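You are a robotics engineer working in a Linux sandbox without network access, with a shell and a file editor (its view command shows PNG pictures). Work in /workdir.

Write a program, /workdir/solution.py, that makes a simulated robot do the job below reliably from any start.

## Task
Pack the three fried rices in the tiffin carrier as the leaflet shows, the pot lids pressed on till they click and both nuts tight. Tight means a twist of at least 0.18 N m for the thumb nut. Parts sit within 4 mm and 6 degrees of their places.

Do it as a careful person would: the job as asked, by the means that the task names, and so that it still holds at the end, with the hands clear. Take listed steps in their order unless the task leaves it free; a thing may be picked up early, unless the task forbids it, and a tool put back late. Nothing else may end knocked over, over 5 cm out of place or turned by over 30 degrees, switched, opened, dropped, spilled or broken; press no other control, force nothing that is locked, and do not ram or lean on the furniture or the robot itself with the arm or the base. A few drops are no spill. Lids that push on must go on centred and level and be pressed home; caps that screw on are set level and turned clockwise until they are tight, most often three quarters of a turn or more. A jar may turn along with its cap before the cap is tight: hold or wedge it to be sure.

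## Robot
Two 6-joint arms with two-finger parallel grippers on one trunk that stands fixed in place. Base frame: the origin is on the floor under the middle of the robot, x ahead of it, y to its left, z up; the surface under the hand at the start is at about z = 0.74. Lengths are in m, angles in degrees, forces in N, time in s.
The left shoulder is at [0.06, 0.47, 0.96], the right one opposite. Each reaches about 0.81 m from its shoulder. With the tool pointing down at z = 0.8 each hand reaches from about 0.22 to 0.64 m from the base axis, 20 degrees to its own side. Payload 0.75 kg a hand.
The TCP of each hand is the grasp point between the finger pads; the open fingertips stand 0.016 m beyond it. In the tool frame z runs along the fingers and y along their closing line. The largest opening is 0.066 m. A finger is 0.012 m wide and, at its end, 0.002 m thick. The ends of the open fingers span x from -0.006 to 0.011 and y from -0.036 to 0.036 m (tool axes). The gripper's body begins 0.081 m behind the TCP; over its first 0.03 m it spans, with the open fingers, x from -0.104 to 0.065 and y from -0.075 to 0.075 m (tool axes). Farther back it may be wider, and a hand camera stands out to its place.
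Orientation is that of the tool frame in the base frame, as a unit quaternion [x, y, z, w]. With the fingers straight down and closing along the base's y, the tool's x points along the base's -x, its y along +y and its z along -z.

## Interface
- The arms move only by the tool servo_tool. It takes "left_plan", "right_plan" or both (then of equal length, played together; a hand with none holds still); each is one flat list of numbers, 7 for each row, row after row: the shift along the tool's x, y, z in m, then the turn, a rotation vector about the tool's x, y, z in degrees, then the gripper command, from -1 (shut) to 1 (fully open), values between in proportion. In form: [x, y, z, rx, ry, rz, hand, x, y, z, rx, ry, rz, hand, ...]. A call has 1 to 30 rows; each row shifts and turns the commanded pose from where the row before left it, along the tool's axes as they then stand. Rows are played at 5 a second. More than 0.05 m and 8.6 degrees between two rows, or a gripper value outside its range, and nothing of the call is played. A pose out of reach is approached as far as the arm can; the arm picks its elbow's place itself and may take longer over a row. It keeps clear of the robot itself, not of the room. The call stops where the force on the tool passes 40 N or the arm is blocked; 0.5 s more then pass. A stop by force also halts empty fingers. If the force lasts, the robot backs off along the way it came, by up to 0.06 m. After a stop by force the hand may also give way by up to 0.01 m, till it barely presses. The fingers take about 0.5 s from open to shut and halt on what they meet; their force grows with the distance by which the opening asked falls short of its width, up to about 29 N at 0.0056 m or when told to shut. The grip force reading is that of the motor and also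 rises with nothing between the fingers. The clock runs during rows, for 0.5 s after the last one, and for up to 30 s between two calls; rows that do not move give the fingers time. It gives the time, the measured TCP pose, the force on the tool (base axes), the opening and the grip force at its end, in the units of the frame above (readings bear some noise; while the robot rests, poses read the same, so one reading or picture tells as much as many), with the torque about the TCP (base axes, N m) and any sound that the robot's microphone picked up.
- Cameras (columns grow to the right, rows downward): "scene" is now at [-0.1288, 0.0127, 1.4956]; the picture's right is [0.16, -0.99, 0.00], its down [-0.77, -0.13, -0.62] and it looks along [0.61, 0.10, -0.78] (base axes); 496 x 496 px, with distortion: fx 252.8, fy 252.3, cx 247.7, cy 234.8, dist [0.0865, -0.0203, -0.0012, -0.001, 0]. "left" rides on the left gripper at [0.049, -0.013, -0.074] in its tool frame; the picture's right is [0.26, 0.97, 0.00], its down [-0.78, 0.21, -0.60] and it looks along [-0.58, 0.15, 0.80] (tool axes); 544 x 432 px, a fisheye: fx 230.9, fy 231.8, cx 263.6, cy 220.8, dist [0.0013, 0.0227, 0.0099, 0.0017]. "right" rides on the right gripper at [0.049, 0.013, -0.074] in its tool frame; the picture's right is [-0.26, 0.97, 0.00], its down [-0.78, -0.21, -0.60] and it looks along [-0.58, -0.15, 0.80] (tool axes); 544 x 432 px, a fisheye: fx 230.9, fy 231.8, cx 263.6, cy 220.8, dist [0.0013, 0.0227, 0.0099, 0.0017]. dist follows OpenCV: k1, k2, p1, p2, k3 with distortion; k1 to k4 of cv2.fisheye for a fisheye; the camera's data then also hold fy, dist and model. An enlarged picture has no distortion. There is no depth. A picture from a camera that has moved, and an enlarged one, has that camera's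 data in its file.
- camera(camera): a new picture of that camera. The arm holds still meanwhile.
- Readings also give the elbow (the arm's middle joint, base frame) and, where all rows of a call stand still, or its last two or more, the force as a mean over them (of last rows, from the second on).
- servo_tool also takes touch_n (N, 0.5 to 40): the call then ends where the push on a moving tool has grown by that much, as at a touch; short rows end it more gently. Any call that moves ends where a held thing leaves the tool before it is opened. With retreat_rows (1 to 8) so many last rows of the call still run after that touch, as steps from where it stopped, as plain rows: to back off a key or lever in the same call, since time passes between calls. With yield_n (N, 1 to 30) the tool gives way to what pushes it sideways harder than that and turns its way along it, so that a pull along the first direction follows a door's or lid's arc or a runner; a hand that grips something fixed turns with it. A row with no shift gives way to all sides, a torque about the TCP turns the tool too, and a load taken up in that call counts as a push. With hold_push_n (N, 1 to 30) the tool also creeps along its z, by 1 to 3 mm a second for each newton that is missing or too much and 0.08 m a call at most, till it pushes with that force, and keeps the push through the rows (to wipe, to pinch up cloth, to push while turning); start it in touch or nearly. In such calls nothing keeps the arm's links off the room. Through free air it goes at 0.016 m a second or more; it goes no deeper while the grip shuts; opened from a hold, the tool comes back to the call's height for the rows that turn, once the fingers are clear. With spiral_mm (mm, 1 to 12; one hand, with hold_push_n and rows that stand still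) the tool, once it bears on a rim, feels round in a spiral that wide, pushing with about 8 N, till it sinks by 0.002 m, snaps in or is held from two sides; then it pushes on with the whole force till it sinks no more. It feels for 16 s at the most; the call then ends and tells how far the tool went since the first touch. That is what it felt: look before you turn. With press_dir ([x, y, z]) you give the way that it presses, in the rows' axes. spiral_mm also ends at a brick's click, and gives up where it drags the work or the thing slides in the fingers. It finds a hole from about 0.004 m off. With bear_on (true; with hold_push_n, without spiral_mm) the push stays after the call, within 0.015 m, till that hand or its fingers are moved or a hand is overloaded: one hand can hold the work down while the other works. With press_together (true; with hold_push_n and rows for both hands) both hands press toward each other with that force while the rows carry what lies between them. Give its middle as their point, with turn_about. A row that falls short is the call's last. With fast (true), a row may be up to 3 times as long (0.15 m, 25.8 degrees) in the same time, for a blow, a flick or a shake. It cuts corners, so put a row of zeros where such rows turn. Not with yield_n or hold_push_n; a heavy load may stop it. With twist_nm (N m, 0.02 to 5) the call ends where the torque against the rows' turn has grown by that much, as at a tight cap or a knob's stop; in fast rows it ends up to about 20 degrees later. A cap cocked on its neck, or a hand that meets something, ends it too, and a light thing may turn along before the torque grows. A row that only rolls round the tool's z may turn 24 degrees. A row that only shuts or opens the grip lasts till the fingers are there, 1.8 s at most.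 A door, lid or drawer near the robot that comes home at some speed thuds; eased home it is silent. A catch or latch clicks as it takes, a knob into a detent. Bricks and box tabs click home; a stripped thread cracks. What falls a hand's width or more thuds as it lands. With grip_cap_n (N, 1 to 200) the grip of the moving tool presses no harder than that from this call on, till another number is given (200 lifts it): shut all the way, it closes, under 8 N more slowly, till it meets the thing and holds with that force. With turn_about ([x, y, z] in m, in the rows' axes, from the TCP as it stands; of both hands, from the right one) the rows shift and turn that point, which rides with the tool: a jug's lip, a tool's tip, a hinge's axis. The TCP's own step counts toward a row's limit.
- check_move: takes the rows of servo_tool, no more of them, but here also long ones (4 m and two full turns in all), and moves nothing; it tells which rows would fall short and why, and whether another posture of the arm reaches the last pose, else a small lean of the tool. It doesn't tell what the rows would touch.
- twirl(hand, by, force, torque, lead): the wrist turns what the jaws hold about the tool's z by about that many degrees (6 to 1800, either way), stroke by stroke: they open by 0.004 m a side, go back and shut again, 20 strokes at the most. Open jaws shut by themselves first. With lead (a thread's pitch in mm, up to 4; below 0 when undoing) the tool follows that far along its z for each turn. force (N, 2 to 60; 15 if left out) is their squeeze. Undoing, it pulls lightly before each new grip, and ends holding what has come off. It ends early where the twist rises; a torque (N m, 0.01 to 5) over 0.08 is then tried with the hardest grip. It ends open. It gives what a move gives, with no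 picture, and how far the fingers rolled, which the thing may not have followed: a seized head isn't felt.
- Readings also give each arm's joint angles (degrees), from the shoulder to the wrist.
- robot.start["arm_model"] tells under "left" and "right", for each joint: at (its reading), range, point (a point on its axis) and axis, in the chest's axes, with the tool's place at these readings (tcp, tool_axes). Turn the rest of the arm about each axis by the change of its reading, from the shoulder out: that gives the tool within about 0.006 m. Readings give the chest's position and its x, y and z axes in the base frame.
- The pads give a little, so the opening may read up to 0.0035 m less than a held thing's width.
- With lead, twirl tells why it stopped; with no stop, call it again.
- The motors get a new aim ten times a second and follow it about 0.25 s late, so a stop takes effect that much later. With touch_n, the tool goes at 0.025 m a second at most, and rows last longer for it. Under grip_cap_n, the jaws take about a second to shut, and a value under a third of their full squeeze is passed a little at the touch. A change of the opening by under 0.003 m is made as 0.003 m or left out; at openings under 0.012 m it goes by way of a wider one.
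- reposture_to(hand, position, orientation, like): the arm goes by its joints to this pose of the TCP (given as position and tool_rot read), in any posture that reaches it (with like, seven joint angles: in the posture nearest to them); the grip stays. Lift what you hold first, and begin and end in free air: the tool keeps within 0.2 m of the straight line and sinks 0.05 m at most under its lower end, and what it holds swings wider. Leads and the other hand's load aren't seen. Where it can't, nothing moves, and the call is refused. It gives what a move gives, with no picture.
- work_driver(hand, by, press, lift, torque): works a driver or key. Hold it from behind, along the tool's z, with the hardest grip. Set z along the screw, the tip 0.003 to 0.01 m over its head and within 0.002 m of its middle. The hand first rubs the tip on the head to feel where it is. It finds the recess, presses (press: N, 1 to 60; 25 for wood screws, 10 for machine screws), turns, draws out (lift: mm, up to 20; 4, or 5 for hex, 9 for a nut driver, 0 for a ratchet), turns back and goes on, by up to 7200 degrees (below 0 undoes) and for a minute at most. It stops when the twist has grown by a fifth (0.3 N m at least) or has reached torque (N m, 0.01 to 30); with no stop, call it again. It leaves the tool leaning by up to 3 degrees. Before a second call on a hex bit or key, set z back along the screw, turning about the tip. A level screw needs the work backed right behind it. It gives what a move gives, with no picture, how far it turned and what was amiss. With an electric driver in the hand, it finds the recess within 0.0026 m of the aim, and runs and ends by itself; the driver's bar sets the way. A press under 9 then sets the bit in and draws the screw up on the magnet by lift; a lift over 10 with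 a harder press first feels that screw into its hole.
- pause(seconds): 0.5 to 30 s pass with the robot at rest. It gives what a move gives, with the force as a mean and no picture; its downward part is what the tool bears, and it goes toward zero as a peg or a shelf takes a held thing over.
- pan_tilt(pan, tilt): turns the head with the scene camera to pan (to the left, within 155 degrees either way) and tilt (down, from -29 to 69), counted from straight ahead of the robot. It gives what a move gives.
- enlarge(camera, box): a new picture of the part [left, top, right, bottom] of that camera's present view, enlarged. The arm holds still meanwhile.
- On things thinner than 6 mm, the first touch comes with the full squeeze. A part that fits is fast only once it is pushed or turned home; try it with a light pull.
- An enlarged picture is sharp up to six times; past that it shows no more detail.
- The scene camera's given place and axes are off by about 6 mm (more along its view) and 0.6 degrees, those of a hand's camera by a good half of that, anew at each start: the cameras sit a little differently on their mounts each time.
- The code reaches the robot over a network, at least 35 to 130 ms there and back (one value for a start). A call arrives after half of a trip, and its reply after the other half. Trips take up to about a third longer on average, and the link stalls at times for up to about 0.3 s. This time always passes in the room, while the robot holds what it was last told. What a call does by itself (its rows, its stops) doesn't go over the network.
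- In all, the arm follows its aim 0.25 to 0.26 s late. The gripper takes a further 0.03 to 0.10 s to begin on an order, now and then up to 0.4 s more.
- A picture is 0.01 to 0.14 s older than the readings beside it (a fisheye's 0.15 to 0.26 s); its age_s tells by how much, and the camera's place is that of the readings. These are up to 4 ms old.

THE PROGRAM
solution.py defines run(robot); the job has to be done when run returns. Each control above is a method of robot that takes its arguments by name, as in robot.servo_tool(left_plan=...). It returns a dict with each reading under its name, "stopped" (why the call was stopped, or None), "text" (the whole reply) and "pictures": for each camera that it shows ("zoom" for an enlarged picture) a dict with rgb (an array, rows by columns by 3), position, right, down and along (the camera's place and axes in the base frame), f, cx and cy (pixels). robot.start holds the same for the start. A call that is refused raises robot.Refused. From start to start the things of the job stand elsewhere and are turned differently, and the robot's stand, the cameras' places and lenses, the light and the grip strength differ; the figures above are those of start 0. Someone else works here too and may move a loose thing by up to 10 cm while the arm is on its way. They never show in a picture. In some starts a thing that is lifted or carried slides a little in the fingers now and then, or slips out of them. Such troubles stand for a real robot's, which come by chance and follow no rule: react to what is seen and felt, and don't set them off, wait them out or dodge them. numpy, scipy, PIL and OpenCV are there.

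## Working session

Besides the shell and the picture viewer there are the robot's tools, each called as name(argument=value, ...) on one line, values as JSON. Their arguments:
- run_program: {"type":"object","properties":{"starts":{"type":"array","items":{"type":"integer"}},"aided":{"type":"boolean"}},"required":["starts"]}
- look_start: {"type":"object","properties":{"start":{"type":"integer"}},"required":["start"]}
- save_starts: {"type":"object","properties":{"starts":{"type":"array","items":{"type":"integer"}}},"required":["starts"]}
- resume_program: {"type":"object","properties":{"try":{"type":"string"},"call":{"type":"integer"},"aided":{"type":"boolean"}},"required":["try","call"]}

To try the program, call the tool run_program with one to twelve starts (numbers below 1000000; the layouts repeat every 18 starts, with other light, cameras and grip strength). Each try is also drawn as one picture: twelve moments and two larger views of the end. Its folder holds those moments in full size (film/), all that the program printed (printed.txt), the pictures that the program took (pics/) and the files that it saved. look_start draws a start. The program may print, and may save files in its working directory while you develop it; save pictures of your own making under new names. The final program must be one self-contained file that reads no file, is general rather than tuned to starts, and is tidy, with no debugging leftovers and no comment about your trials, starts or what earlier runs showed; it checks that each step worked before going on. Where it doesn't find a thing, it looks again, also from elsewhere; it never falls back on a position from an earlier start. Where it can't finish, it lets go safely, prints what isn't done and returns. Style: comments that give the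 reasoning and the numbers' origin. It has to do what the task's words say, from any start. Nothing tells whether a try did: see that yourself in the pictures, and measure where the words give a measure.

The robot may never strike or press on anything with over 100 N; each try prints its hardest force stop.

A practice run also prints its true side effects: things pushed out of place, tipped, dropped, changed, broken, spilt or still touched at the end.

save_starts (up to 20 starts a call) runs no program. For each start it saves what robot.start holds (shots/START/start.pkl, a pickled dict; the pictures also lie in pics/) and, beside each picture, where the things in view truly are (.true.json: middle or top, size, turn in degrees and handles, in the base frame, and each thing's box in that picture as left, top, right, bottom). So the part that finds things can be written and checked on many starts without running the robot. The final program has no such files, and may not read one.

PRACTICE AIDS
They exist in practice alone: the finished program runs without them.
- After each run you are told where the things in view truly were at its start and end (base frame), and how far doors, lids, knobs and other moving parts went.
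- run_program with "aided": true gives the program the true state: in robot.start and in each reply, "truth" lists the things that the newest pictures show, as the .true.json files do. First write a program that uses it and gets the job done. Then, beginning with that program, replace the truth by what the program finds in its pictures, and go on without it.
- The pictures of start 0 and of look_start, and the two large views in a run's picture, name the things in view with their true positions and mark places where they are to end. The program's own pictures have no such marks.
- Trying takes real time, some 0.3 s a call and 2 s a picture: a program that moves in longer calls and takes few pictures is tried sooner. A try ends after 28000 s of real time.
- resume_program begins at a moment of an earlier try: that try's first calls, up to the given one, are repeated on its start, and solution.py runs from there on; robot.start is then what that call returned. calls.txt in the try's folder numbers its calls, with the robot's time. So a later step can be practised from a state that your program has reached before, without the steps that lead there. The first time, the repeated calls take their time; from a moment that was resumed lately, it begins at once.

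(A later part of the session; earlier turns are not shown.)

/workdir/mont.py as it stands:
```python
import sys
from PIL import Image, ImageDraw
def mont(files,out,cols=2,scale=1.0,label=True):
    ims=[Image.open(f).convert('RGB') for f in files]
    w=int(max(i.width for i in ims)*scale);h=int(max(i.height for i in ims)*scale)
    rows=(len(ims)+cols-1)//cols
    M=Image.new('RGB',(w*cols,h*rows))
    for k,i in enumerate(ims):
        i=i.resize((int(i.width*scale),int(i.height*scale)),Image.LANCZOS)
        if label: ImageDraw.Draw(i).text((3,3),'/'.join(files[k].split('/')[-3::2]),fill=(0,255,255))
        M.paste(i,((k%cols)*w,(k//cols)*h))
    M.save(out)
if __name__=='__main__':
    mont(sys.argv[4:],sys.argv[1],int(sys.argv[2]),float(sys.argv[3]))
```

run_program(starts=[3])

```text
start 3: the program ran to its end; ended at 46 s after 52 calls; force stops 0; side effects: none; picture: runs/003_start3/film.png
truly, at the start (base frame, m): red tier middle [0.531, 0.365, 0.774], turned 57.0 degrees; red garnish pot middle [0.354, 0.19, 0.766], turned -90.0 degrees; yellow tier middle [0.399, -0.27, 0.774], turned -90.0 degrees; yellow garnish pot middle [0.39, 0.321, 0.766], turned 83.0 degrees; green tier middle [0.264, 0.353, 0.774], turned 71.0 degrees; green garnish pot middle [0.518, 0.176, 0.766], turned -112.0 degrees; carrier lid middle [0.304, -0.135, 0.764], turned -90.0 degrees; carrier handle middle [0.493, -0.1, 0.771], turned 179.0 degrees; travel chopstick middle [0.539, -0.225, 0.839], turned -90.0 degrees; travel chopstick middle [0.539, -0.275, 0.839], turned -90.0 degrees; bamboo rice paddle middle [0.537, -0.325, 0.824], turned -90.0 degrees; pot lid middle [0.314, 0.12, 0.754], turned 47.0 degrees; pot lid middle [0.279, 0.047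, 0.754], turned -90.0 degrees; pot lid middle [0.279, -0.021, 0.754], turned -90.0 degrees; thumb nut middle [0.297, -0.35, 0.756], turned -2.0 degrees; tiffin carrier frame middle [0.458, 0.03, 0.843], turned -90.0 degrees
truly, at the end (base frame, m): red tier middle [0.531, 0.365, 0.774], turned 57.0 degrees; red garnish pot middle [0.354, 0.19, 0.766], turned -90.0 degrees; yellow tier middle [0.399, -0.27, 0.774], turned -90.0 degrees; yellow garnish pot middle [0.39, 0.321, 0.766], turned 83.0 degrees; green tier middle [0.264, 0.353, 0.774], turned 71.0 degrees; green garnish pot middle [0.518, 0.176, 0.766], turned -112.0 degrees; carrier lid middle [0.304, -0.135, 0.764], turned -90.0 degrees; carrier handle middle [0.493, -0.1, 0.771], turned 179.0 degrees; travel chopstick middle [0.539, -0.225, 0.839], turned -90.0 degrees; travel chopstick middle [0.539, -0.275, 0.839], turned -90.0 degrees; bamboo rice paddle middle [0.537, -0.325, 0.824], turned -90.0 degrees; pot lid middle [0.314, 0.12, 0.754], turned 47.0 degrees; pot lid middle [0.279, 0.047, 0.754], turned -90.0 degrees; pot lid middle [0.279, -0.021, 0.754], turned -90.0 degrees; thumb nut middle [0.587, -0.35, 0.753], turned -96.0 degrees; thumb nut middle [0.297, -0.35, 0.756], turned -2.0 degrees

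ax2 -1mm t 40.5 [0.4146 0.163  0.9632] [ 0.23  0.34 -0.11] [40.8, 23.6, 0.0, 75.7, 0.2, 81.2, 40.6] [-5.6, 4.7, -1.1] None
ax2 -1mm t 41.3 [0.4141 0.1634 0.9632] [ 0.34  0.57 -0.11] [40.8, 23.6, 0.0, 75.6, 0.2, 81.4, 40.6] [-6.2, 4.1, -2.3] None
ax2 -1mm t 42.2 [0.414  0.1635 0.9633] [ 0.34  0.57 -0.11] [40.8, 23.6, 0.0, 75.6, 0.2, 81.5, 40.6] [-4.7, 4.9, -2.9] None
pause t 44.8 [0.4141 0.1632 0.9635] [ 0.34  0.57 -0.11] [40.8, 23.6, 0.0, 75.5, 0.2, 81.6, 40.6] [-3.6, 3.0, -0.1] None
time: 44.8
left_position: [0.4141, 0.1632, 0.9635]
left_tool_rot: [0.001, 1.0, 0.003, -0.005]
left_contact_force: [-3.6, 3.0, -0.1]
left_mean force: [-3.88, 3.72, -1.36]
left_wrist_torque: [-0.05, -0.16, -0.02]
left_width: 0.0661
left_finger_force: 0.1
left_joint angles: [40.8, 23.6, 0.0, 75.5, 0.2, 81.6, 40.6]
left_elbow: [0.192, 0.3558, 1.2109]
right_position: [0.3164, -0.1597, 1.0886]
right_tool_rot: [0.0, 1.0, -0.003, -0.003]
right_contact_force: [-0.5, 0.7, 0.6]
right_mean force: [0.19, 0.26, 0.18]
right_wrist_torque: [0.01, 0.0, 0.03]
right_width: 0.0661
right_finger_force: 0.1
right_joint angles: [50.4, 9.3, 0.0, 72.7, 0.0, 98.6, 50.4]
right_elbow: [0.128, -0.387, 1.2458]
chest position: [0.0001, 0.0002, 0.96]
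chest axes: [[1.0, 0.0, 0.0], [0.0, 1.0, 0.0], [0.0, 0.0, 1.0]]
head pan, tilt: [7.3, 49.4]
83.86340665817261
left hand would fall short: row 2, 3 (row 2: the arm is stretched; short by 0.075 m and 0.0 degrees; no clear posture reaches the last pose from here) dict_keys(['stopped', 'text', 'left hand would fall short', 'pictures'])
taken dict_keys(['stopped', 'text', 'taken', 'pictures'])
3.94 times; it has an f, cx and cy of its own (544, 544, 3) {'position': array([0.3662, 0.1498, 1.0381]), 'right': array([-0.2531,  0.9674,  0.0084]), 'down': array([0.7831, 0.1998, 0.5889]), 'along': array([ 0.568 ,  0.1556, -0.8082]), 'f': 910.9, 'cx': 265.8, 'cy': 297.2, 'age_s': 0.184}
2.06 times; it has an f, cx and cy of its own (544, 544, 3) {'position': array([0.3662, 0.1498, 1.0381]), 'right': array([-0.2531,  0.9674,  0.0085]), 'down': array([0.7832, 0.1998, 0.5888]), 'along': array([ 0.5679,  0.1557, -0.8082]), 'f': 476.7, 'cx': 678.4, 'cy': 463.9, 'age_s': 0.201}
1.01 times; it has an f, cx and cy of its own (544, 544, 3) {'position': array([0.3662, 0.1498, 1.0381]), 'right': array([-0.2531,  0.9674,  0.0085]), 'down': array([0.7832, 0.1997, 0.5888]), 'along': array([ 0.5679,  0.1557, -0.8082]), 'f': 233.3, 'cx': 245.6, 'cy': 331.8, 'age_s': 0.198}
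90.44218015670776
```

```bash
cd /workdir; d=$(ls -d runs/*|tail -1); cat $d/printed.txt; ls $d/pics | head -30; ls $d/pics | wc -l
```

```text
start t 0.0 [0.3152 0.162  1.0638] [ 0.46  0.46 -0.11] [50.3, 8.4, 0.0, 78.6, 0.1, 93.7, 50.2] [-1.2, 0.3, 0.2] None
zero t 1.1 [0.3152 0.1622 1.0638] [ 0.46  0.46 -0.11] [50.3, 8.4, 0.0, 78.6, 0.1, 93.7, 50.2] [-1.2, 1.4, -0.2] None
zero t 2.1 [0.3152 0.1622 1.0639] [ 0.46  0.46 -0.11] [50.3, 8.5, 0.0, 78.6, 0.1, 93.7, 50.2] [-1.2, -0.1, -0.8] None
zero t 3.2 [0.3153 0.1621 1.0639] [ 0.46  0.46 -0.11] [50.3, 8.5, 0.0, 78.6, 0.1, 93.7, 50.2] [-1.2, 0.3, -1.0] None
time: 3.2
left_position: [0.3153, 0.1621, 1.0639]
left_tool_rot: [0.001, 1.0, 0.004, -0.004]
left_contact_force: [-1.2, 0.3, -1.0]
left_mean force: [-0.78, 0.2, -0.3]
left_wrist_torque: [-0.01, -0.01, 0.02]
left_width: 0.0661
left_finger_force: 0.1
left_joint angles: [50.3, 8.5, 0.0, 78.6, 0.1, 93.7, 50.2]
left_elbow: [0.1261, 0.391, 1.248]
right_position: [0.3167, -0.1594, 1.0884]
right_tool_rot: [-0.001, 1.0, -0.004, -0.004]
right_contact_force: [2.2, 2.3, 1.0]
right_mean force: [1.47, 1.87, 1.6]
right_wrist_torque: [-0.1, 0.03, -0.02]
right_width: 0.0661
right_finger_force: 0.0
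right_joint angles: [50.5, 9.4, 0.0, 72.6, 0.0, 98.7, 50.4]
right_elbow: [0.1289, -0.3872, 1.246]
left joints allow a turn about the tool's z of: [220.0, -120.0]
chest position: [0.0001, 0.0002, 0.96]
chest axes: [[1.0, 0.0, 0.0], [0.0, 1.0, 0.0], [0.0, 0.0, 1.0]]
head pan, tilt: [7.3, 49.4] [] 6.1266398429870605
down 0.1 t 4.8 [0.315  0.1622 0.9719] [-0.23 -0.11 -0.11] [50.3, 9.5, 0.0, 94.8, 0.1, 75.5, 50.2] [0.8, -0.8, 2.7] None
zero t 5.8 [0.315  0.1623 0.9711] [-0.23 -0.11  0.  ] [50.3, 9.6, 0.0, 95.0, 0.1, 75.3, 50.2] [1.3, -0.1, 4.3] None
zero t 6.9 [0.3149 0.1625 0.9707] [-0.11  0.    0.  ] [50.3, 9.6, 0.0, 95.0, 0.1, 75.3, 50.2] [1.4, -1.1, 3.1] None
zero t 8.0 [0.3148 0.1626 0.9704] [-0.11  0.    0.  ] [50.3, 9.6, 0.0, 95.1, 0.1, 75.3, 50.2] [-0.2, -0.4, 2.1] None
fwd 0.1 t 9.6 [0.4127 0.1634 0.9659] [ 0.34  0.46 -0.11] [41.0, 23.2, 0.0, 75.7, 0.1, 81.7, 40.8] [-7.2, 6.7, -1.9] None
zero t 10.7 [0.4133 0.1631 0.9663] [ 0.34  0.46 -0.11] [40.9, 23.3, 0.0, 75.5, 0.1, 81.8, 40.8] [-7.0, 6.2, -2.4] None
zero t 11.7 [0.4135 0.163  0.9665] [ 0.34  0.46 -0.11] [40.9, 23.4, 0.0, 75.4, 0.1, 81.8, 40.8] [-7.4, 5.7, -2.3] None
ax0 1mm t 12.5 [0.4136 0.1629 0.9665] [ 0.34  0.46 -0.11] [40.9, 23.4, 0.0, 75.4, 0.1, 81.8, 40.8] [-3.7, 3.1, -1.1] None
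ax0 1mm t 13.4 [0.4136 0.1629 0.9665] [ 0.34  0.46 -0.11] [40.9, 23.4, 0.0, 75.4, 0.1, 81.8, 40.8] [1.0, -1.8, 1.8] None
ax0 1mm t 14.2 [0.4138 0.1629 0.9657] [ 0.23  0.46 -0.11] [40.9, 23.4, 0.0, 75.5, 0.1, 81.6, 40.8] [4.2, -3.7, 2.7] None
ax0 1mm t 15.1 [0.4128 0.1631 0.9643] [ 0.34  0.57 -0.11] [41.0, 23.4, 0.0, 75.8, 0.1, 81.5, 40.8] [4.3, -3.7, 3.3] None
ax0 1mm t 15.9 [0.4121 0.1624 0.964 ] [ 0.34  0.57 -0.11] [41.1, 23.4, 0.0, 75.8, 0.1, 81.5, 40.9] [4.1, -3.8, 3.2] None
ax0 1mm t 16.7 [0.4105 0.1625 0.9622] [ 0.46  0.8  -0.11] [41.2, 23.4, 0.0, 76.2, 0.1, 81.4, 41.0] [4.2, -4.2, 2.4] None
ax0 -1mm t 17.6 [0.4104 0.1626 0.962 ] [ 0.46  0.8  -0.11] [41.2, 23.4, 0.0, 76.2, 0.1, 81.4, 41.0] [2.9, -3.0, 2.3] None
ax0 -1mm t 18.4 [0.4104 0.1626 0.9619] [ 0.46  0.8  -0.11] [41.2, 23.4, 0.0, 76.3, 0.1, 81.3, 41.0] [-1.2, 1.1, -0.7] None
ax0 -1mm t 19.3 [0.4104 0.1625 0.9619] [ 0.46  0.8  -0.11] [41.2, 23.4, 0.0, 76.2, 0.1, 81.3, 41.0] [-3.3, 4.1, -1.1] None
ax0 -1mm t 20.1 [0.4106 0.1625 0.9621] [ 0.46  0.8  -0.11] [41.2, 23.4, 0.0, 76.2, 0.1, 81.4, 41.0] [-7.3, 4.9, -2.9] None
ax0 -1mm t 20.9 [0.4117 0.1636 0.9619] [ 0.46  0.69 -0.11] [41.0, 23.4, 0.0, 76.1, 0.1, 81.4, 40.9] [-6.6, 5.2, -2.7] None
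ax0 -1mm t 21.8 [0.412  0.1633 0.9631] [ 0.46  0.8  -0.11] [41.0, 23.4, 0.0, 75.9, 0.1, 81.6, 40.9] [-6.9, 5.3, -3.0] None
ax1 1mm t 22.6 [0.4125 0.1637 0.9633] [ 0.46  0.69 -0.11] [40.9, 23.4, 0.0, 75.9, 0.1, 81.6, 40.8] [-3.6, 2.8, -0.4] None
ax1 1mm t 23.5 [0.4133 0.1648 0.9633] [ 0.46  0.69 -0.11] [40.8, 23.4, 0.0, 75.9, 0.2, 81.6, 40.6] [-0.8, 0.0, 1.3] None
ax1 1mm t 24.4 [0.4136 0.1651 0.9633] [ 0.46  0.69 -0.11] [40.7, 23.4, 0.0, 75.9, 0.2, 81.6, 40.6] [0.2, -0.5, 0.3] None
ax1 1mm t 25.2 [0.4137 0.1654 0.9632] [ 0.46  0.69 -0.11] [40.7, 23.4, 0.0, 75.9, 0.2, 81.6, 40.5] [0.6, -0.7, 0.4] None
ax1 1mm t 26.0 [0.4144 0.1662 0.9631] [ 0.46  0.8  -0.11] [40.5, 23.4, 0.0, 75.9, 0.2, 81.6, 40.4] [2.7, -2.7, 1.6] None
ax1 1mm t 26.9 [0.4145 0.1668 0.9625] [ 0.46  0.8  -0.11] [40.5, 23.4, 0.0, 76.0, 0.2, 81.5, 40.3] [4.3, -4.5, 3.5] None
ax1 -1mm t 27.7 [0.4145 0.167  0.9617] [ 0.46  0.8  -0.11] [40.5, 23.4, 0.0, 76.2, 0.2, 81.4, 40.3] [3.4, -2.5, 1.7] None
ax1 -1mm t 28.6 [0.4144 0.1671 0.9616] [ 0.46  0.8  -0.11] [40.5, 23.4, 0.0, 76.2, 0.2, 81.4, 40.3] [0.9, 0.3, -0.4] None
ax1 -1mm t 29.4 [0.4145 0.167  0.9617] [ 0.46  0.8  -0.11] [40.5, 23.4, 0.0, 76.2, 0.2, 81.4, 40.3] [-1.9, 2.0, -0.9] None
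ax1 -1mm t 30.3 [0.4145 0.1669 0.9618] [ 0.46  0.8  -0.11] [40.5, 23.4, 0.0, 76.2, 0.2, 81.4, 40.3] [-4.5, 4.1, -1.2] None
ax1 -1mm t 31.1 [0.4141 0.1663 0.9626] [ 0.46  0.8  -0.11] [40.5, 23.4, 0.0, 76.0, 0.2, 81.5, 40.4] [-6.0, 5.7, -1.9] None
ax1 -1mm t 32.0 [0.4138 0.1645 0.9639] [ 0.34  0.69 -0.11] [40.7, 23.5, 0.0, 75.7, 0.2, 81.6, 40.6] [-6.3, 6.9, -3.0] None
ax2 1mm t 32.9 [0.4139 0.1643 0.9641] [ 0.34  0.57 -0.11] [40.7, 23.5, 0.0, 75.7, 0.2, 81.6, 40.6] [-3.2, 3.7, -0.8] None
ax2 1mm t 33.8 [0.414  0.1642 0.9641] [ 0.34  0.57 -0.11] [40.8, 23.5, 0.0, 75.7, 0.2, 81.6, 40.6] [-2.9, 3.5, 0.5] None
ax2 1mm t 34.6 [0.4144 0.1637 0.9638] [ 0.34  0.46 -0.11] [40.8, 23.5, 0.0, 75.6, 0.2, 81.5, 40.6] [-2.7, 2.2, 0.7] None
ax2 1mm t 35.4 [0.4149 0.1633 0.9637] [ 0.11  0.34 -0.11] [40.8, 23.5, 0.0, 75.6, 0.2, 81.3, 40.6] [-1.3, 0.2, 1.9] None
ax2 1mm t 36.3 [0.4151 0.1629 0.9637] [ 0.    0.34 -0.11] [40.8, 23.5, 0.0, 75.7, 0.2, 81.1, 40.6] [1.2, -0.1, 2.9] None
ax2 1mm t 37.1 [0.415  0.1628 0.9635] [ 0.11  0.34 -0.11] [40.8, 23.5, 0.0, 75.7, 0.2, 81.1, 40.6] [-0.2, 0.6, 1.2] None
ax2 -1mm t 38.0 [0.415  0.1628 0.9633] [ 0.11  0.34 -0.11] [40.8, 23.5, 0.0, 75.7, 0.2, 81.1, 40.6] [0.3, 1.5, 1.7] None
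ax2 -1mm t 38.8 [0.4149 0.1628 0.9632] [ 0.11  0.34 -0.11] [40.8, 23.6, 0.0, 75.7, 0.2, 81.1, 40.6] [-5.1, 5.1, -1.0] None
ax2 -1mm t 39.6 [0.4147 0.1629 0.9632] [ 0.11  0.34 -0.11] [40.8, 23.6, 0.0, 75.7, 0.2, 81.2, 40.6] [-3.7, 3.1, -1.0] None
ax2 -1mm t 40.5 [0.4146 0.163  0.9632] [ 0.23  0.34 -0.11] [40.8, 23.6, 0.0, 75.7, 0.2, 81.2, 40.6] [-5.6, 4.7, -1.1] None
ax2 -1mm t 41.3 [0.4141 0.1634 0.9632] [ 0.34  0.57 -0.11] [40.8, 23.6, 0.0, 75.6, 0.2, 81.4, 40.6] [-6.2, 4.1, -2.3] None
ax2 -1mm t 42.2 [0.414  0.1635 0.9633] [ 0.34  0.57 -0.11] [40.8, 23.6, 0.0, 75.6, 0.2, 81.5, 40.6] [-4.7, 4.9, -2.9] None
pause t 44.8 [0.4141 0.1632 0.9635] [ 0.34  0.57 -0.11] [40.8, 23.6, 0.0, 75.5, 0.2, 81.6, 40.6] [-3.6, 3.0, -0.1] None
time: 44.8
left_position: [0.4141, 0.1632, 0.9635]
left_tool_rot: [0.001, 1.0, 0.003, -0.005]
left_contact_force: [-3.6, 3.0, -0.1]
left_mean force: [-3.88, 3.72, -1.36]
left_wrist_torque: [-0.05, -0.16, -0.02]
left_width: 0.0661
left_finger_force: 0.1
left_joint angles: [40.8, 23.6, 0.0, 75.5, 0.2, 81.6, 40.6]
left_elbow: [0.192, 0.3558, 1.2109]
right_position: [0.3164, -0.1597, 1.0886]
right_tool_rot: [0.0, 1.0, -0.003, -0.003]
right_contact_force: [-0.5, 0.7, 0.6]
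right_mean force: [0.19, 0.26, 0.18]
right_wrist_torque: [0.01, 0.0, 0.03]
right_width: 0.0661
right_finger_force: 0.1
right_joint angles: [50.4, 9.3, 0.0, 72.7, 0.0, 98.6, 50.4]
right_elbow: [0.128, -0.387, 1.2458]
chest position: [0.0001, 0.0002, 0.96]
chest axes: [[1.0, 0.0, 0.0], [0.0, 1.0, 0.0], [0.0, 0.0, 1.0]]
head pan, tilt: [7.3, 49.4]
83.86340665817261
left hand would fall short: row 2, 3 (row 2: the arm is stretched; short by 0.075 m and 0.0 degrees; no clear posture reaches the last pose from here) dict_keys(['stopped', 'text', 'left hand would fall short', 'pictures'])
taken dict_keys(['stopped', 'text', 'taken', 'pictures'])
3.94 times; it has an f, cx and cy of its own (544, 544, 3) {'position': array([0.3662, 0.1498, 1.0381]), 'right': array([-0.2531,  0.9674,  0.0084]), 'down': array([0.7831, 0.1998, 0.5889]), 'along': array([ 0.568 ,  0.1556, -0.8082]), 'f': 910.9, 'cx': 265.8, 'cy': 297.2, 'age_s': 0.184}
2.06 times; it has an f, cx and cy of its own (544, 544, 3) {'position': array([0.3662, 0.1498, 1.0381]), 'right': array([-0.2531,  0.9674,  0.0085]), 'down': array([0.7832, 0.1998, 0.5888]), 'along': array([ 0.5679,  0.1557, -0.8082]), 'f': 476.7, 'cx': 678.4, 'cy': 463.9, 'age_s': 0.201}
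1.01 times; it has an f, cx and cy of its own (544, 544, 3) {'position': array([0.3662, 0.1498, 1.0381]), 'right': array([-0.2531,  0.9674,  0.0085]), 'down': array([0.7832, 0.1997, 0.5888]), 'along': array([ 0.5679,  0.1557, -0.8082]), 'f': 233.3, 'cx': 245.6, 'cy': 331.8, 'age_s': 0.198}
90.44218015670776
000_left.json
000_left.png
000_right.json
000_right.png
000_scene.json
000_scene.png
057_left.json
057_left.png
058_zoom.json
058_zoom.png
059_zoom.json
059_zoom.png
060_zoom.json
060_zoom.png
14
```

```bash
cd /workdir; mkdir -p dev; cat > dev/kin.py <<'E'
import numpy as np, pickle, time
from scipy.spatial.transform import Rotation as Rot
np.set_printoptions(precision=4,suppress=True,linewidth=170)
SIDE={'left':-1.,'right':1.}
SH={'left':np.array([.06,.47,.96]),'right':np.array([.06,-.47,.96])}
LU=np.hypot(.06,.3);AU=np.arctan2(.06,.3);LF=.3;LT=.1997
def Rx(a): c,s=np.cos(a),np.sin(a);return np.array([[1,0,0],[0,c,-s],[0,s,c]])
def Ry(a): c,s=np.cos(a),np.sin(a);return np.array([[c,0,s],[0,1,0],[-s,0,c]])
def Rz(a): c,s=np.cos(a),np.sin(a);return np.array([[c,-s,0],[s,c,0],[0,0,1]])
def mk(R,p):
    T=np.eye(4);T[:3,:3]=R;T[:3,3]=p;return T
def inv(T): return mk(T[:3,:3].T,-T[:3,:3].T@T[:3,3])
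def rv(R): return Rot.from_matrix(R).as_rotvec()
def ex(v): return Rot.from_rotvec(v).as_matrix()
def fk(h,q,full=False):
    s=SIDE[h];A=Rz(s*q[0]);e=SH[h]+A@Ry(q[1])@[.06,0,.3];B=A@Ry(q[1]+q[2]);w=e+B[:,2]*LF
    C=B@Rz(s*q[3]);D=C@Ry(q[4])@Rz(s*q[5]);T=mk(D,w+D[:,2]*LT)
    if full: return T,[SH[h],SH[h],e,w,w,w],[s*A[:,2],A[:,1],A[:,1],s*B[:,2],C[:,1],s*D[:,2]]
    return T
def jac(h,q):
    T,P,A=fk(h,q,True)
    return np.array([np.r_[np.cross(a,T[:3,3]-p),a] for p,a in zip(P,A)]).T
def ik(h,T):
    s=SIDE[h];w=T[:3,3]-T[:3,2]*LT-SH[h];d=np.linalg.norm(w)
    if d>LU+LF-1e-4: return None
    az=np.arctan2(w[1],w[0]);th=np.arctan2(np.hypot(w[0],w[1]),w[2])
    a=np.arccos((LU*LU+d*d-LF*LF)/(2*LU*d));b=np.arccos((LF*LF+d*d-LU*LU)/(2*LF*d))
    q2=th-a-AU;q3=th+b-q2
    M=(Rz(az)@Ry(q2+q3)).T@T[:3,:3]
    return np.array([s*az,q2,q3,s*np.arctan2(M[1,2],M[0,2]),np.arccos(np.clip(M[2,2],-1,1)),s*np.arctan2(M[2,1],-M[2,0])])
def pose(r,h): return mk(Rot.from_quat(r[h+'_tool_rot']).as_matrix(),r[h+'_position'])
def readq(r,h):
    q=np.radians(np.array(r[h+'_joint angles'])[[0,1,3,4,5,6]]);q0=q.copy();T1=pose(r,h)
    T,P,A=fk(h,q,True);J=jac(h,q)
    Je=np.zeros((3,6));Je[:,0]=np.cross(A[0],P[2]-P[0]);Je[:,1]=np.cross(A[1],P[2]-P[0])
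    M=np.vstack([J[:3]/1e-4,J[3:]/1e-3,Je/1e-4,np.eye(6)/8e-4])
    b=np.r_[(T1[:3,3]-T[:3,3])/1e-4,rv(T1[:3,:3]@T[:3,:3].T)/1e-3,(r[h+'_elbow']-P[2])/1e-4,np.zeros(6)]
    return q+np.linalg.lstsq(M,b,rcond=None)[0]
def tool(az,tilt,roll=0):
    """fingers lean by tilt toward azimuth az; roll about own axis (deg)"""
    return Rz(np.radians(az))@Ry(np.radians(180-tilt))@Rz(np.radians(roll))
class Arm:
    def __init__(s,robot,h):
        s.r=robot;s.h=h;s.last=robot.start;s.cmd=pose(s.last,h);s.g=1.
    def rows(s,Ts,g=None):
        out=[];c=s.cmd
        for T in Ts:
            D=inv(c)@T;out+=[*map(float,D[:3,3]),*map(float,np.degrees(rv(D[:3,:3]))),float(s.g if g is None else g)];c=T
        return out
    def play(s,Ts,g=None,**k):
        if g is not None:s.g=g
        for i in range(0,len(Ts),30):
            s.last=s.r.servo_tool(**{s.h+'_plan':s.rows(Ts[i:i+30])},**k);s.cmd=Ts[i:i+30][-1]
            if s.last['stopped']:
                print('STOP',s.last['stopped']);break
        return s.last
    def line(s,A,B,step=.04,ang=8):
        v=rv(A[:3,:3].T@B[:3,:3]);n=int(max(1,np.ceil(np.linalg.norm(B[:3,3]-A[:3,3])/step),np.ceil(np.degrees(np.linalg.norm(v))/ang)))
        return [mk(A[:3,:3]@ex(v*t),A[:3,3]+t*(B[:3,3]-A[:3,3])) for t in np.arange(1,n+1)/n]
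    def go(s,*Ts,g=None,step=.04,**k):
        P=[];c=s.cmd
        for T in Ts:P+=s.line(c,T,step);c=T
        return s.play(P,g,**k)
E
python3 - <<'E'
import sys;sys.path.insert(0,'/workdir/dev')
from kin import *
for s in (0,3,8):
    d=pickle.load(open(f'/workdir/shots/{s}/start.pkl','rb'))
    for h in SIDE:
        q=readq(d,h);print(np.degrees(q),d['arm_model'][h]['at'],fk(h,q)[:3,3]-d[h+'_position'],np.degrees(ik(h,fk(h,q))-q).round(3))
E
cat dev/kin.py > solution.py; cat >> solution.py <<'E'
def run(robot):
    L=Arm(robot,'left');R=Arm(robot,'right');log=[];t0=time.time()
    def rec(tag,r): 
        log.append((tag,L.cmd.copy(),R.cmd.copy(),r));return r
    rec('start',robot.start)
    def up(A,z): T=A.cmd.copy();T[2,3]=max(z,T[2,3]);return T
    L.go(up(L,1.05),mk(tool(0,0),[.25,.55,1.05]));R.go(up(R,1.05),mk(tool(0,0),[.25,-.55,1.05]))
    rec('park',robot.pan_tilt(pan=3,tilt=45))
    p=rec('scene',robot.camera(camera='scene'))['pictures']['scene']
    def zoom(c,half):
        v=np.array(c)-p['position'];z=v@p['along'];u=p['cx']+p['f']*(v@p['right'])/z;w=p['cy']+p['f']*(v@p['down'])/z;k=p['f']*half/z
        return rec('zoom',robot.enlarge(camera='scene',box=[int(u-k),int(w-k),int(u+k),int(w+k)]))
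    lid=[t for t in robot.start['truth'] if t['name']=='carrier lid'][0]['centre']
    F=np.array([lid[0]+.14,lid[1]+.165,.749])
    zoom(F+[.2,0,.15],.22);zoom(F+[0,0,.08],.13)
    for dy in(-.3,0,.3):zoom(F+[-.04,dy,0],.2)
    print('t',time.time()-t0)
    for A,poses in ((L,[(-.12,.05,1.0,0,0),(-.08,.1,.98,-30,25),(-.1,.3,.9,0,0),(-.12,.15,.88,-45,35),(-.15,.3,.88,40,10)]),(R,[(-.12,-.1,1.0,0,0),(-.08,-.1,.98,30,25),(-.05,-.33,.96,0,0),(-.15,-.15,.88,45,35),(-.18,-.35,.86,-30,10)])):
        for dx,dy,z,az,ti in poses:
            T=mk(tool(az,ti),[F[0]+dx,F[1]+dy,z])
            if ik(A.h,T) is None: print('no ik',A.h,dx,dy);continue
            rec('go',A.go(T));rec('pic',robot.camera(camera=A.h));zoom(T[:3,3]-T[:3,2]*.06,.13)
        A.go(up(A,1.05),mk(tool(0,0),[.25,-.55*SIDE[A.h],1.05]))
    pickle.dump(log,open('log.pkl','wb'))
    print('t',time.time()-t0)
E
```

```text
[ 49.5775   3.9052  75.2853  -0.007  101.5802  49.5297] [49.59, 3.99, 0.0, 75.18, -0.01, 101.59, 49.53] [0.     0.     0.0001] [ 0.  0.  0.  0. -0.  0.]
[50.8576 11.2864 83.7221 -0.0105 85.6365 50.7171] [50.87, 11.32, 0.0, 83.67, 0.05, 85.64, 50.67] [ 0.0001  0.0001 -0.    ] [ 0.  0.  0.  0. -0.  0.]
[50.2851  8.3747 78.6664  0.1194 93.6997 50.1913] [50.35, 8.45, 0.0, 78.58, 0.07, 93.74, 50.24] [ 0.0001 -0.      0.0001] [ 0. -0.  0. -0. -0.  0.]
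[50.4278  9.3371 72.4706 -0.0155 98.9247 50.4102] [50.46, 9.43, 0.0, 72.38, 0.0, 98.93, 50.36] [0.0001 0.     0.0001] [ 0. -0.  0. -0. -0.  0.]
[23.5245 12.9443 81.675  -0.0852 86.0752 23.4064] [23.53, 12.98, 0.0, 81.64, -0.07, 86.1, 23.4] [0.     0.     0.0001] [ 0.  0.  0.  0. -0.  0.]
[-34.6183   2.3086  89.6237   0.0216  90.3411 -34.5014] [-34.56, 2.33, 0.0, 89.6, -0.02, 90.27, -34.51] [ 0.0001 -0.0001 -0.    ] [-0. -0. -0. -0.  0. -0.]
```

run_program(starts=[3,8,11,16], aided=true)

```text
start 3: the program ran to its end; ended at 40 s after 41 calls; force stops 0; side effects: none; picture: runs/004_start3/film.png
truly, at the start (base frame, m): red tier middle [0.531, 0.365, 0.774], turned 57.0 degrees; red garnish pot middle [0.354, 0.19, 0.766], turned -90.0 degrees; yellow tier middle [0.399, -0.27, 0.774], turned -90.0 degrees; yellow garnish pot middle [0.39, 0.321, 0.766], turned 83.0 degrees; green tier middle [0.264, 0.353, 0.774], turned 71.0 degrees; green garnish pot middle [0.518, 0.176, 0.766], turned -112.0 degrees; carrier lid middle [0.304, -0.135, 0.764], turned -90.0 degrees; carrier handle middle [0.493, -0.1, 0.771], turned 179.0 degrees; travel chopstick middle [0.539, -0.225, 0.839], turned -90.0 degrees; travel chopstick middle [0.539, -0.275, 0.839], turned -90.0 degrees; bamboo rice paddle middle [0.537, -0.325, 0.824], turned -90.0 degrees; pot lid middle [0.314, 0.12, 0.754], turned 47.0 degrees; pot lid middle [0.279, 0.047, 0.754], turned -90.0 degrees; pot lid middle [0.279, -0.021, 0.754], turned -90.0 degrees; thumb nut middle [0.297, -0.35, 0.756], turned -2.0 degrees; tiffin carrier frame middle [0.458, 0.03, 0.843], turned -90.0 degrees
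truly, at the end (base frame, m): red tier middle [0.531, 0.365, 0.774], turned 57.0 degrees; red garnish pot middle [0.354, 0.19, 0.766], turned -90.0 degrees; yellow tier middle [0.399, -0.27, 0.774], turned -90.0 degrees; yellow garnish pot middle [0.39, 0.321, 0.766], turned 83.0 degrees; green tier middle [0.264, 0.353, 0.774], turned 71.0 degrees; green garnish pot middle [0.518, 0.176, 0.766], turned -112.0 degrees; carrier lid middle [0.304, -0.135, 0.764], turned -90.0 degrees; carrier handle middle [0.493, -0.1, 0.771], turned 179.0 degrees; travel chopstick middle [0.539, -0.225, 0.839], turned -90.0 degrees; travel chopstick middle [0.539, -0.275, 0.839], turned -90.0 degrees; bamboo rice paddle middle [0.537, -0.325, 0.824], turned -90.0 degrees; pot lid middle [0.314, 0.12, 0.754], turned 47.0 degrees; pot lid middle [0.279, 0.047, 0.754], turned -90.0 degrees; pot lid middle [0.279, -0.021, 0.754], turned -90.0 degrees; thumb nut middle [0.297, -0.35, 0.756], turned -2.0 degrees; fire extinguisher middle [0.051, 0.709, 0.759], turned 0.0 degrees
t 22.45694351196289
t 116.70859694480896

start 8: the program ran to its end; ended at 34 s after 38 calls; force stops 0; side effects: none; picture: runs/004_start8/film.png
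truly, at the start (base frame, m): red tier middle [0.586, 0.459, 0.774], turned 79.0 degrees; red garnish pot middle [0.454, 0.29, 0.766], turned -90.0 degrees; yellow tier middle [0.499, -0.17, 0.774], turned -90.0 degrees; yellow garnish pot middle [0.399, 0.291, 0.766], turned 82.0 degrees; green tier middle [0.418, 0.451, 0.774], turned -96.0 degrees; green garnish pot middle [0.57, 0.26, 0.766], turned -20.0 degrees; carrier lid middle [0.404, -0.035, 0.764], turned -90.0 degrees; carrier handle middle [0.574, -0.02, 0.771], turned 0.0 degrees; travel chopstick middle [0.639, -0.125, 0.839], turned -90.0 degrees; travel chopstick middle [0.639, -0.175, 0.839], turned -90.0 degrees; bamboo rice paddle middle [0.637, -0.225, 0.824], turned -90.0 degrees; pot lid middle [0.42, 0.221, 0.754], turned -119.0 degrees; pot lid middle [0.35, 0.141, 0.754], turned 119.0 degrees; pot lid middle [0.379, 0.079, 0.754], turned -90.0 degrees; thumb nut middle [0.395, -0.287, 0.752], turned 108.0 degrees; thumb nut middle [0.609, -0.289, 0.749], turned -152.0 degrees
truly, at the end (base frame, m): red tier middle [0.586, 0.459, 0.774], turned 79.0 degrees; red garnish pot middle [0.454, 0.29, 0.766], turned -90.0 degrees; yellow tier middle [0.499, -0.17, 0.774], turned -90.0 degrees; yellow garnish pot middle [0.399, 0.291, 0.766], turned 82.0 degrees; green tier middle [0.418, 0.451, 0.774], turned -96.0 degrees; green garnish pot middle [0.57, 0.26, 0.766], turned -20.0 degrees; carrier lid middle [0.404, -0.035, 0.764], turned -90.0 degrees; carrier handle middle [0.574, -0.02, 0.771], turned 0.0 degrees; travel chopstick middle [0.639, -0.125, 0.839], turned -90.0 degrees; travel chopstick middle [0.639, -0.175, 0.839], turned -90.0 degrees; bamboo rice paddle middle [0.637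, -0.225, 0.824], turned -90.0 degrees; pot lid middle [0.42, 0.221, 0.754], turned -119.0 degrees; pot lid middle [0.35, 0.141, 0.754], turned 119.0 degrees; pot lid middle [0.379, 0.079, 0.754], turned -90.0 degrees; thumb nut middle [0.395, -0.287, 0.752], turned 108.0 degrees; thumb nut middle [0.609, -0.289, 0.749], turned -152.0 degrees
t 18.29644012451172
no ik right -0.12 -0.1
t 102.73127937316895

start 11: the program ran to its end; ended at 37 s after 38 calls; force stops 0; side effects: none; picture: runs/004_start11/film.png
truly, at the start (base frame, m): red tier middle [0.627, 0.412, 0.774], turned 70.0 degrees; red garnish pot middle [0.473, 0.253, 0.766], turned 79.0 degrees; yellow tier middle [0.499, -0.22, 0.774], turned -90.0 degrees; yellow garnish pot middle [0.319, 0.233, 0.762], turned 65.0 degrees; green tier middle [0.412, 0.415, 0.774], turned -116.0 degrees; green garnish pot middle [0.555, 0.23, 0.766], turned -144.0 degrees; carrier lid middle [0.404, -0.085, 0.764], turned -90.0 degrees; carrier handle middle [0.574, -0.07, 0.771], turned 0.0 degrees; travel chopstick middle [0.639, -0.175, 0.839], turned -90.0 degrees; travel chopstick middle [0.639, -0.225, 0.839], turned -90.0 degrees; bamboo rice paddle middle [0.637, -0.275, 0.824], turned -90.0 degrees; pot lid middle [0.344, 0.121, 0.754], turned -65.0 degrees; pot lid middle [0.417, 0.087, 0.754], turned 176.0 degrees; pot lid middle [0.34, 0.035, 0.754], turned -74.0 degrees; thumb nut middle [0.328, -0.243, 0.752], turned 118.0 degrees; thumb nut middle [0.382, -0.344, 0.754], turned 7.0 degrees
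truly, at the end (base frame, m): red tier middle [0.627, 0.412, 0.774], turned 70.0 degrees; red garnish pot middle [0.473, 0.253, 0.766], turned 79.0 degrees; yellow tier middle [0.499, -0.22, 0.774], turned -90.0 degrees; yellow garnish pot middle [0.319, 0.233, 0.762], turned 65.0 degrees; green tier middle [0.412, 0.415, 0.774], turned -116.0 degrees; green garnish pot middle [0.555, 0.23, 0.766], turned -144.0 degrees; carrier lid middle [0.404, -0.085, 0.764], turned -90.0 degrees; carrier handle middle [0.574, -0.07, 0.771], turned 0.0 degrees; travel chopstick middle [0.639, -0.175, 0.839], turned -90.0 degrees; travel chopstick middle [0.639, -0.225, 0.839], turned -90.0 degrees; bamboo rice paddle middle [0.637, -0.275, 0.824], turned -90.0 degrees; pot lid middle [0.344, 0.121, 0.754], turned -65.0 degrees; pot lid middle [0.417, 0.087, 0.754], turned 176.0 degrees; pot lid middle [0.34, 0.035, 0.754], turned -74.0 degrees; thumb nut middle [0.328, -0.243, 0.752], turned 118.0 degrees; thumb nut middle [0.382, -0.344, 0.754], turned 7.0 degrees
t 21.5810329914093
no ik right -0.12 -0.1
t 104.74438762664795

start 16: the program ran to its end; ended at 38 s after 41 calls; force stops 0; side effects: none; picture: runs/004_start16/film.png
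truly, at the start (base frame, m): red tier middle [0.629, 0.369, 0.773], turned -74.0 degrees; red garnish pot middle [0.539, 0.185, 0.766], turned 82.0 degrees; yellow tier middle [0.449, -0.27, 0.774], turned -90.0 degrees; yellow garnish pot middle [0.481, 0.284, 0.766], turned -137.0 degrees; green tier middle [0.371, 0.411, 0.774], turned 94.0 degrees; green garnish pot middle [0.44, 0.202, 0.766], turned 142.0 degrees; carrier lid middle [0.354, -0.135, 0.764], turned -90.0 degrees; carrier handle middle [0.524, -0.12, 0.771], turned 0.0 degrees; travel chopstick middle [0.589, -0.225, 0.839], turned -90.0 degrees; travel chopstick middle [0.589, -0.275, 0.839], turned -90.0 degrees; bamboo rice paddle middle [0.587, -0.325, 0.824], turned -90.0 degrees; pot lid middle [0.363, -0.011, 0.754], turned 143.0 degrees; pot lid middle [0.279, 0.19, 0.753], turned 141.0 degrees; pot lid middle [0.389, 0.067, 0.754], turned 111.0 degrees; thumb nut middle [0.356, -0.387, 0.751], turned 114.0 degrees; thumb nut middle [0.294, -0.33, 0.756], turned -118.0 degrees
truly, at the end (base frame, m): red tier middle [0.629, 0.369, 0.773], turned -74.0 degrees; red garnish pot middle [0.539, 0.185, 0.766], turned 82.0 degrees; yellow tier middle [0.449, -0.27, 0.774], turned -90.0 degrees; yellow garnish pot middle [0.481, 0.284, 0.766], turned -137.0 degrees; green tier middle [0.371, 0.411, 0.774], turned 94.0 degrees; green garnish pot middle [0.44, 0.202, 0.766], turned 142.0 degrees; carrier lid middle [0.354, -0.135, 0.764], turned -90.0 degrees; carrier handle middle [0.524, -0.12, 0.771], turned 0.0 degrees; travel chopstick middle [0.589, -0.225, 0.839], turned -90.0 degrees; travel chopstick middle [0.589, -0.275, 0.839], turned -90.0 degrees; bamboo rice paddle middle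 [0.587, -0.325, 0.824], turned -90.0 degrees; pot lid middle [0.363, -0.011, 0.754], turned 143.0 degrees; pot lid middle [0.279, 0.19, 0.753], turned 141.0 degrees; pot lid middle [0.389, 0.067, 0.754], turned 111.0 degrees; thumb nut middle [0.356, -0.387, 0.751], turned 114.0 degrees; thumb nut middle [0.294, -0.33, 0.756], turned -118.0 degrees
t 21.630669355392456
t 110.84437441825867
```

```bash
cd /workdir; ls -d runs/*; d=$(ls -d runs/*|tail -1); ls $d $d/pics | tr '\n' ' '; tail -1 $d/calls.txt
```

```text
runs/002_start0
runs/003_start3
runs/004_start11
runs/004_start16
runs/004_start3
runs/004_start8
runs/004_start8: calls.txt film film.png log.pkl pics printed.txt solution.py  runs/004_start8/pics: 000_left.json 000_left.png 000_right.json 000_right.png 000_scene.json 000_scene.png 005_scene.json 005_scene.png 006_zoom.json 006_zoom.png 007_zoom.json 007_zoom.png 008_zoom.json 008_zoom.png 009_zoom.json 009_zoom.png 010_zoom.json 010_zoom.png 012_left.json 012_left.png 013_zoom.json 013_zoom.png 015_left.json 015_left.png 016_zoom.json 016_zoom.png 019_left.json 019_left.png 020_zoom.json 020_zoom.png 022_left.json 022_left.png 023_zoom.json 023_zoom.png 026_left.json 026_left.png 027_zoom.json 027_zoom.png 031_right.json 031_right.png 032_zoom.json 032_zoom.png 034_right.json 034_right.png 035_zoom.json 035_zoom.png 037_right.json 037_right.png 038_zoom.json 038_zoom.png 041_right.json 041_right.png 042_zoom.json 042_zoom.png 38 34.1 s servo_tool
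```

```bash
cd /workdir; python3 mont.py tmp/a.png 4 0.8 runs/004_start{3,8,11,16}/pics/006_zoom.png; ls runs/004_start3/pics/*png | tr '\n' ' '| sed 's/runs.004_start3.pics.//g'; python3 mont.py tmp/b.png 3 1 $(ls runs/004_start3/pics/*zoom.png | tail -10 | head -9)
```

```text
000_left.png 000_right.png 000_scene.png 005_scene.png 006_zoom.png 007_zoom.png 008_zoom.png 009_zoom.png 010_zoom.png 012_left.png 013_zoom.png 016_left.png 017_zoom.png 019_left.png 020_zoom.png 022_left.png 023_zoom.png 026_left.png 027_zoom.png 031_right.png 032_zoom.png 034_right.png 035_zoom.png 037_right.png 038_zoom.png 041_right.png 042_zoom.png 044_right.png 045_zoom.png 
```

View /workdir/tmp/a.png

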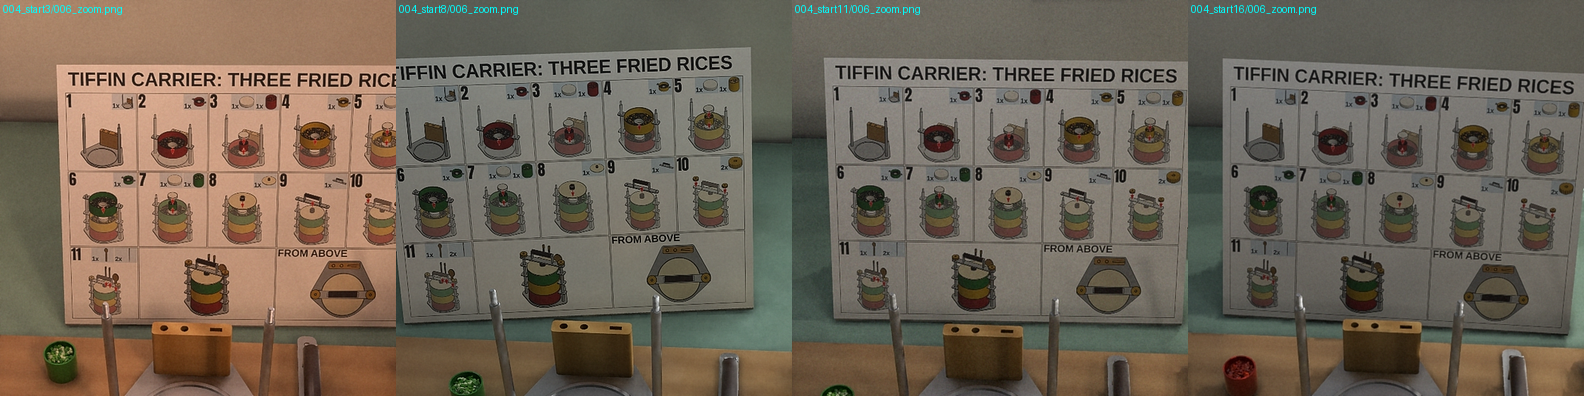

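View /workdir/tmp/b.png

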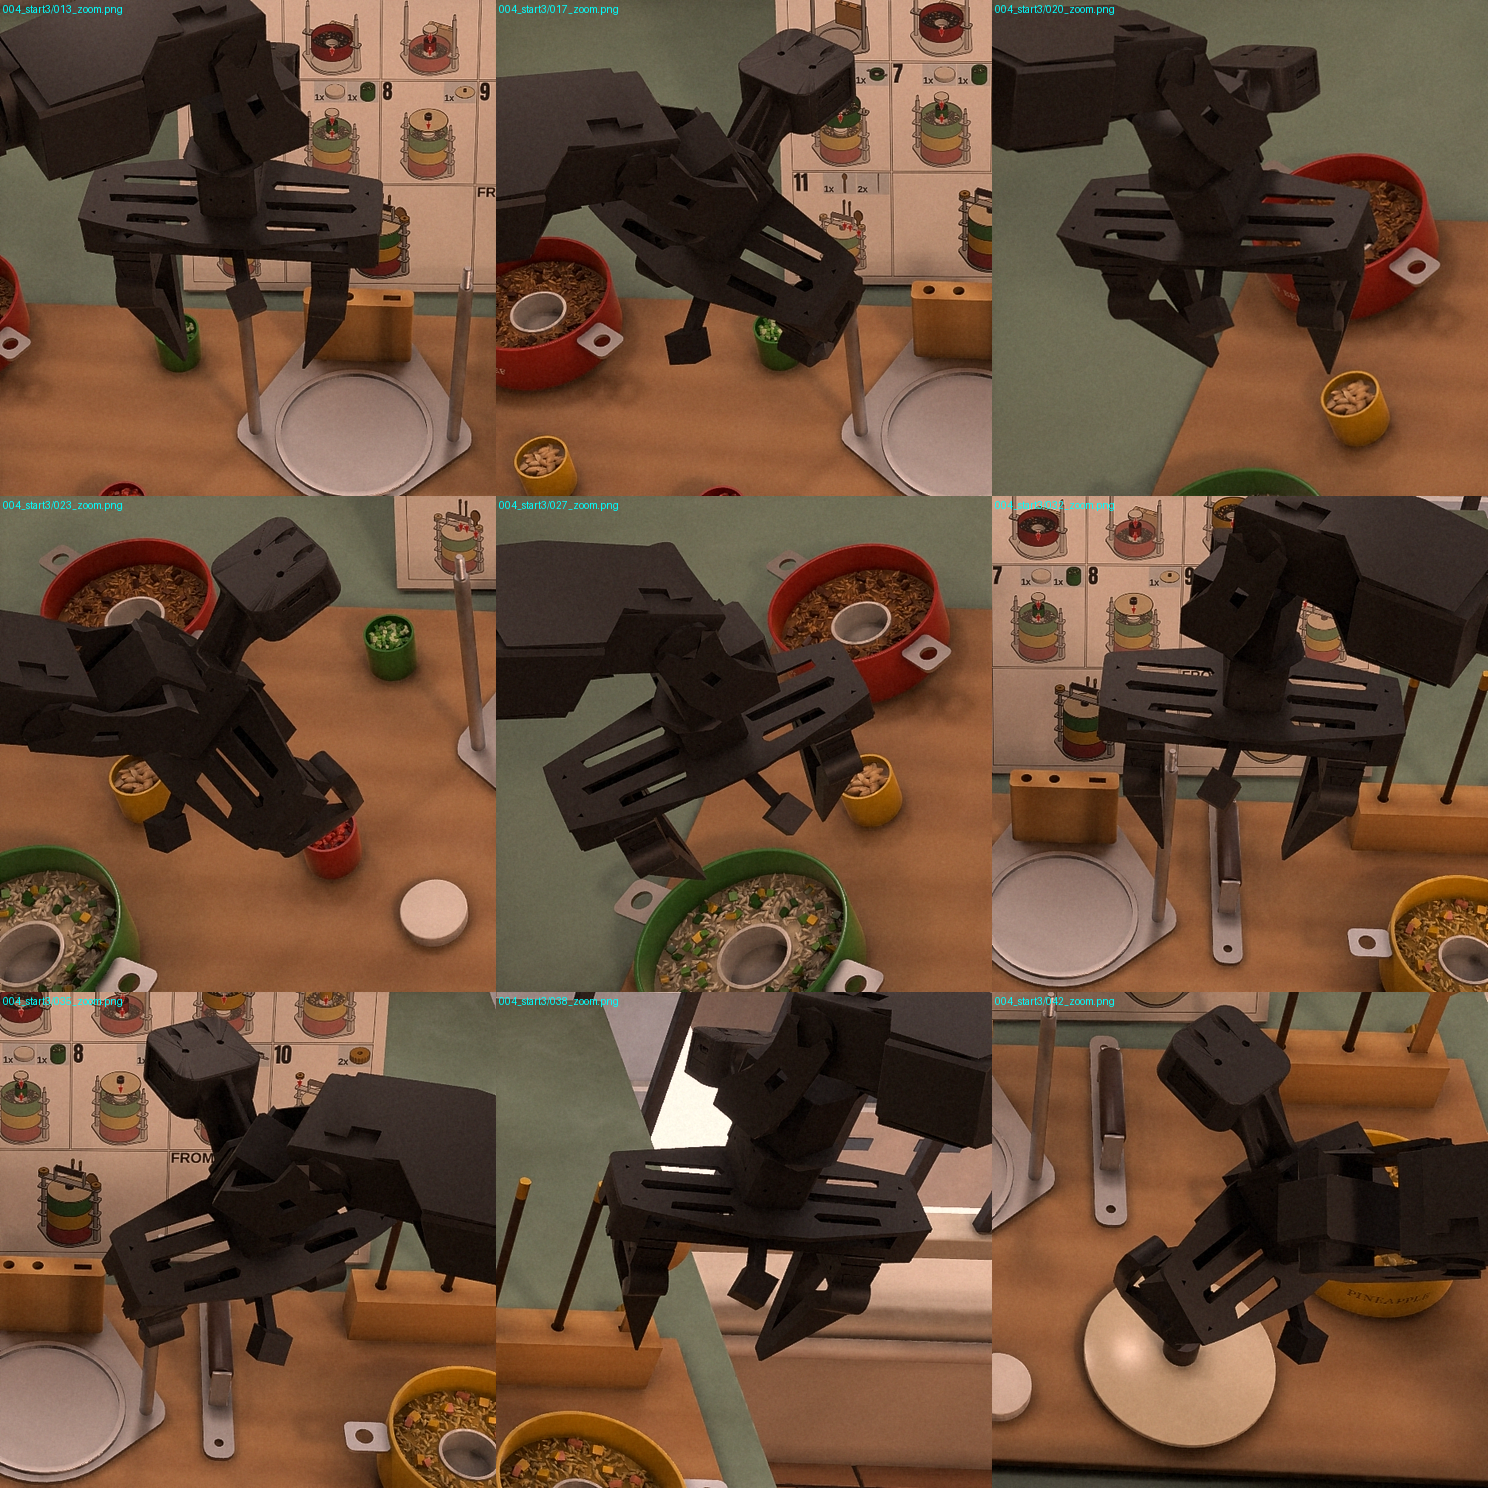

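```bash
cd /workdir; python3 mont.py tmp/a.png 3 1 $(ls runs/004_start3/pics/*{left,right}.png | grep -v 000_ | grep -v 044); python3 mont.py tmp/b.png 3 1 runs/004_start{3,11,16}/pics/0{08,10}_zoom.png
```

```text
(no output)
```

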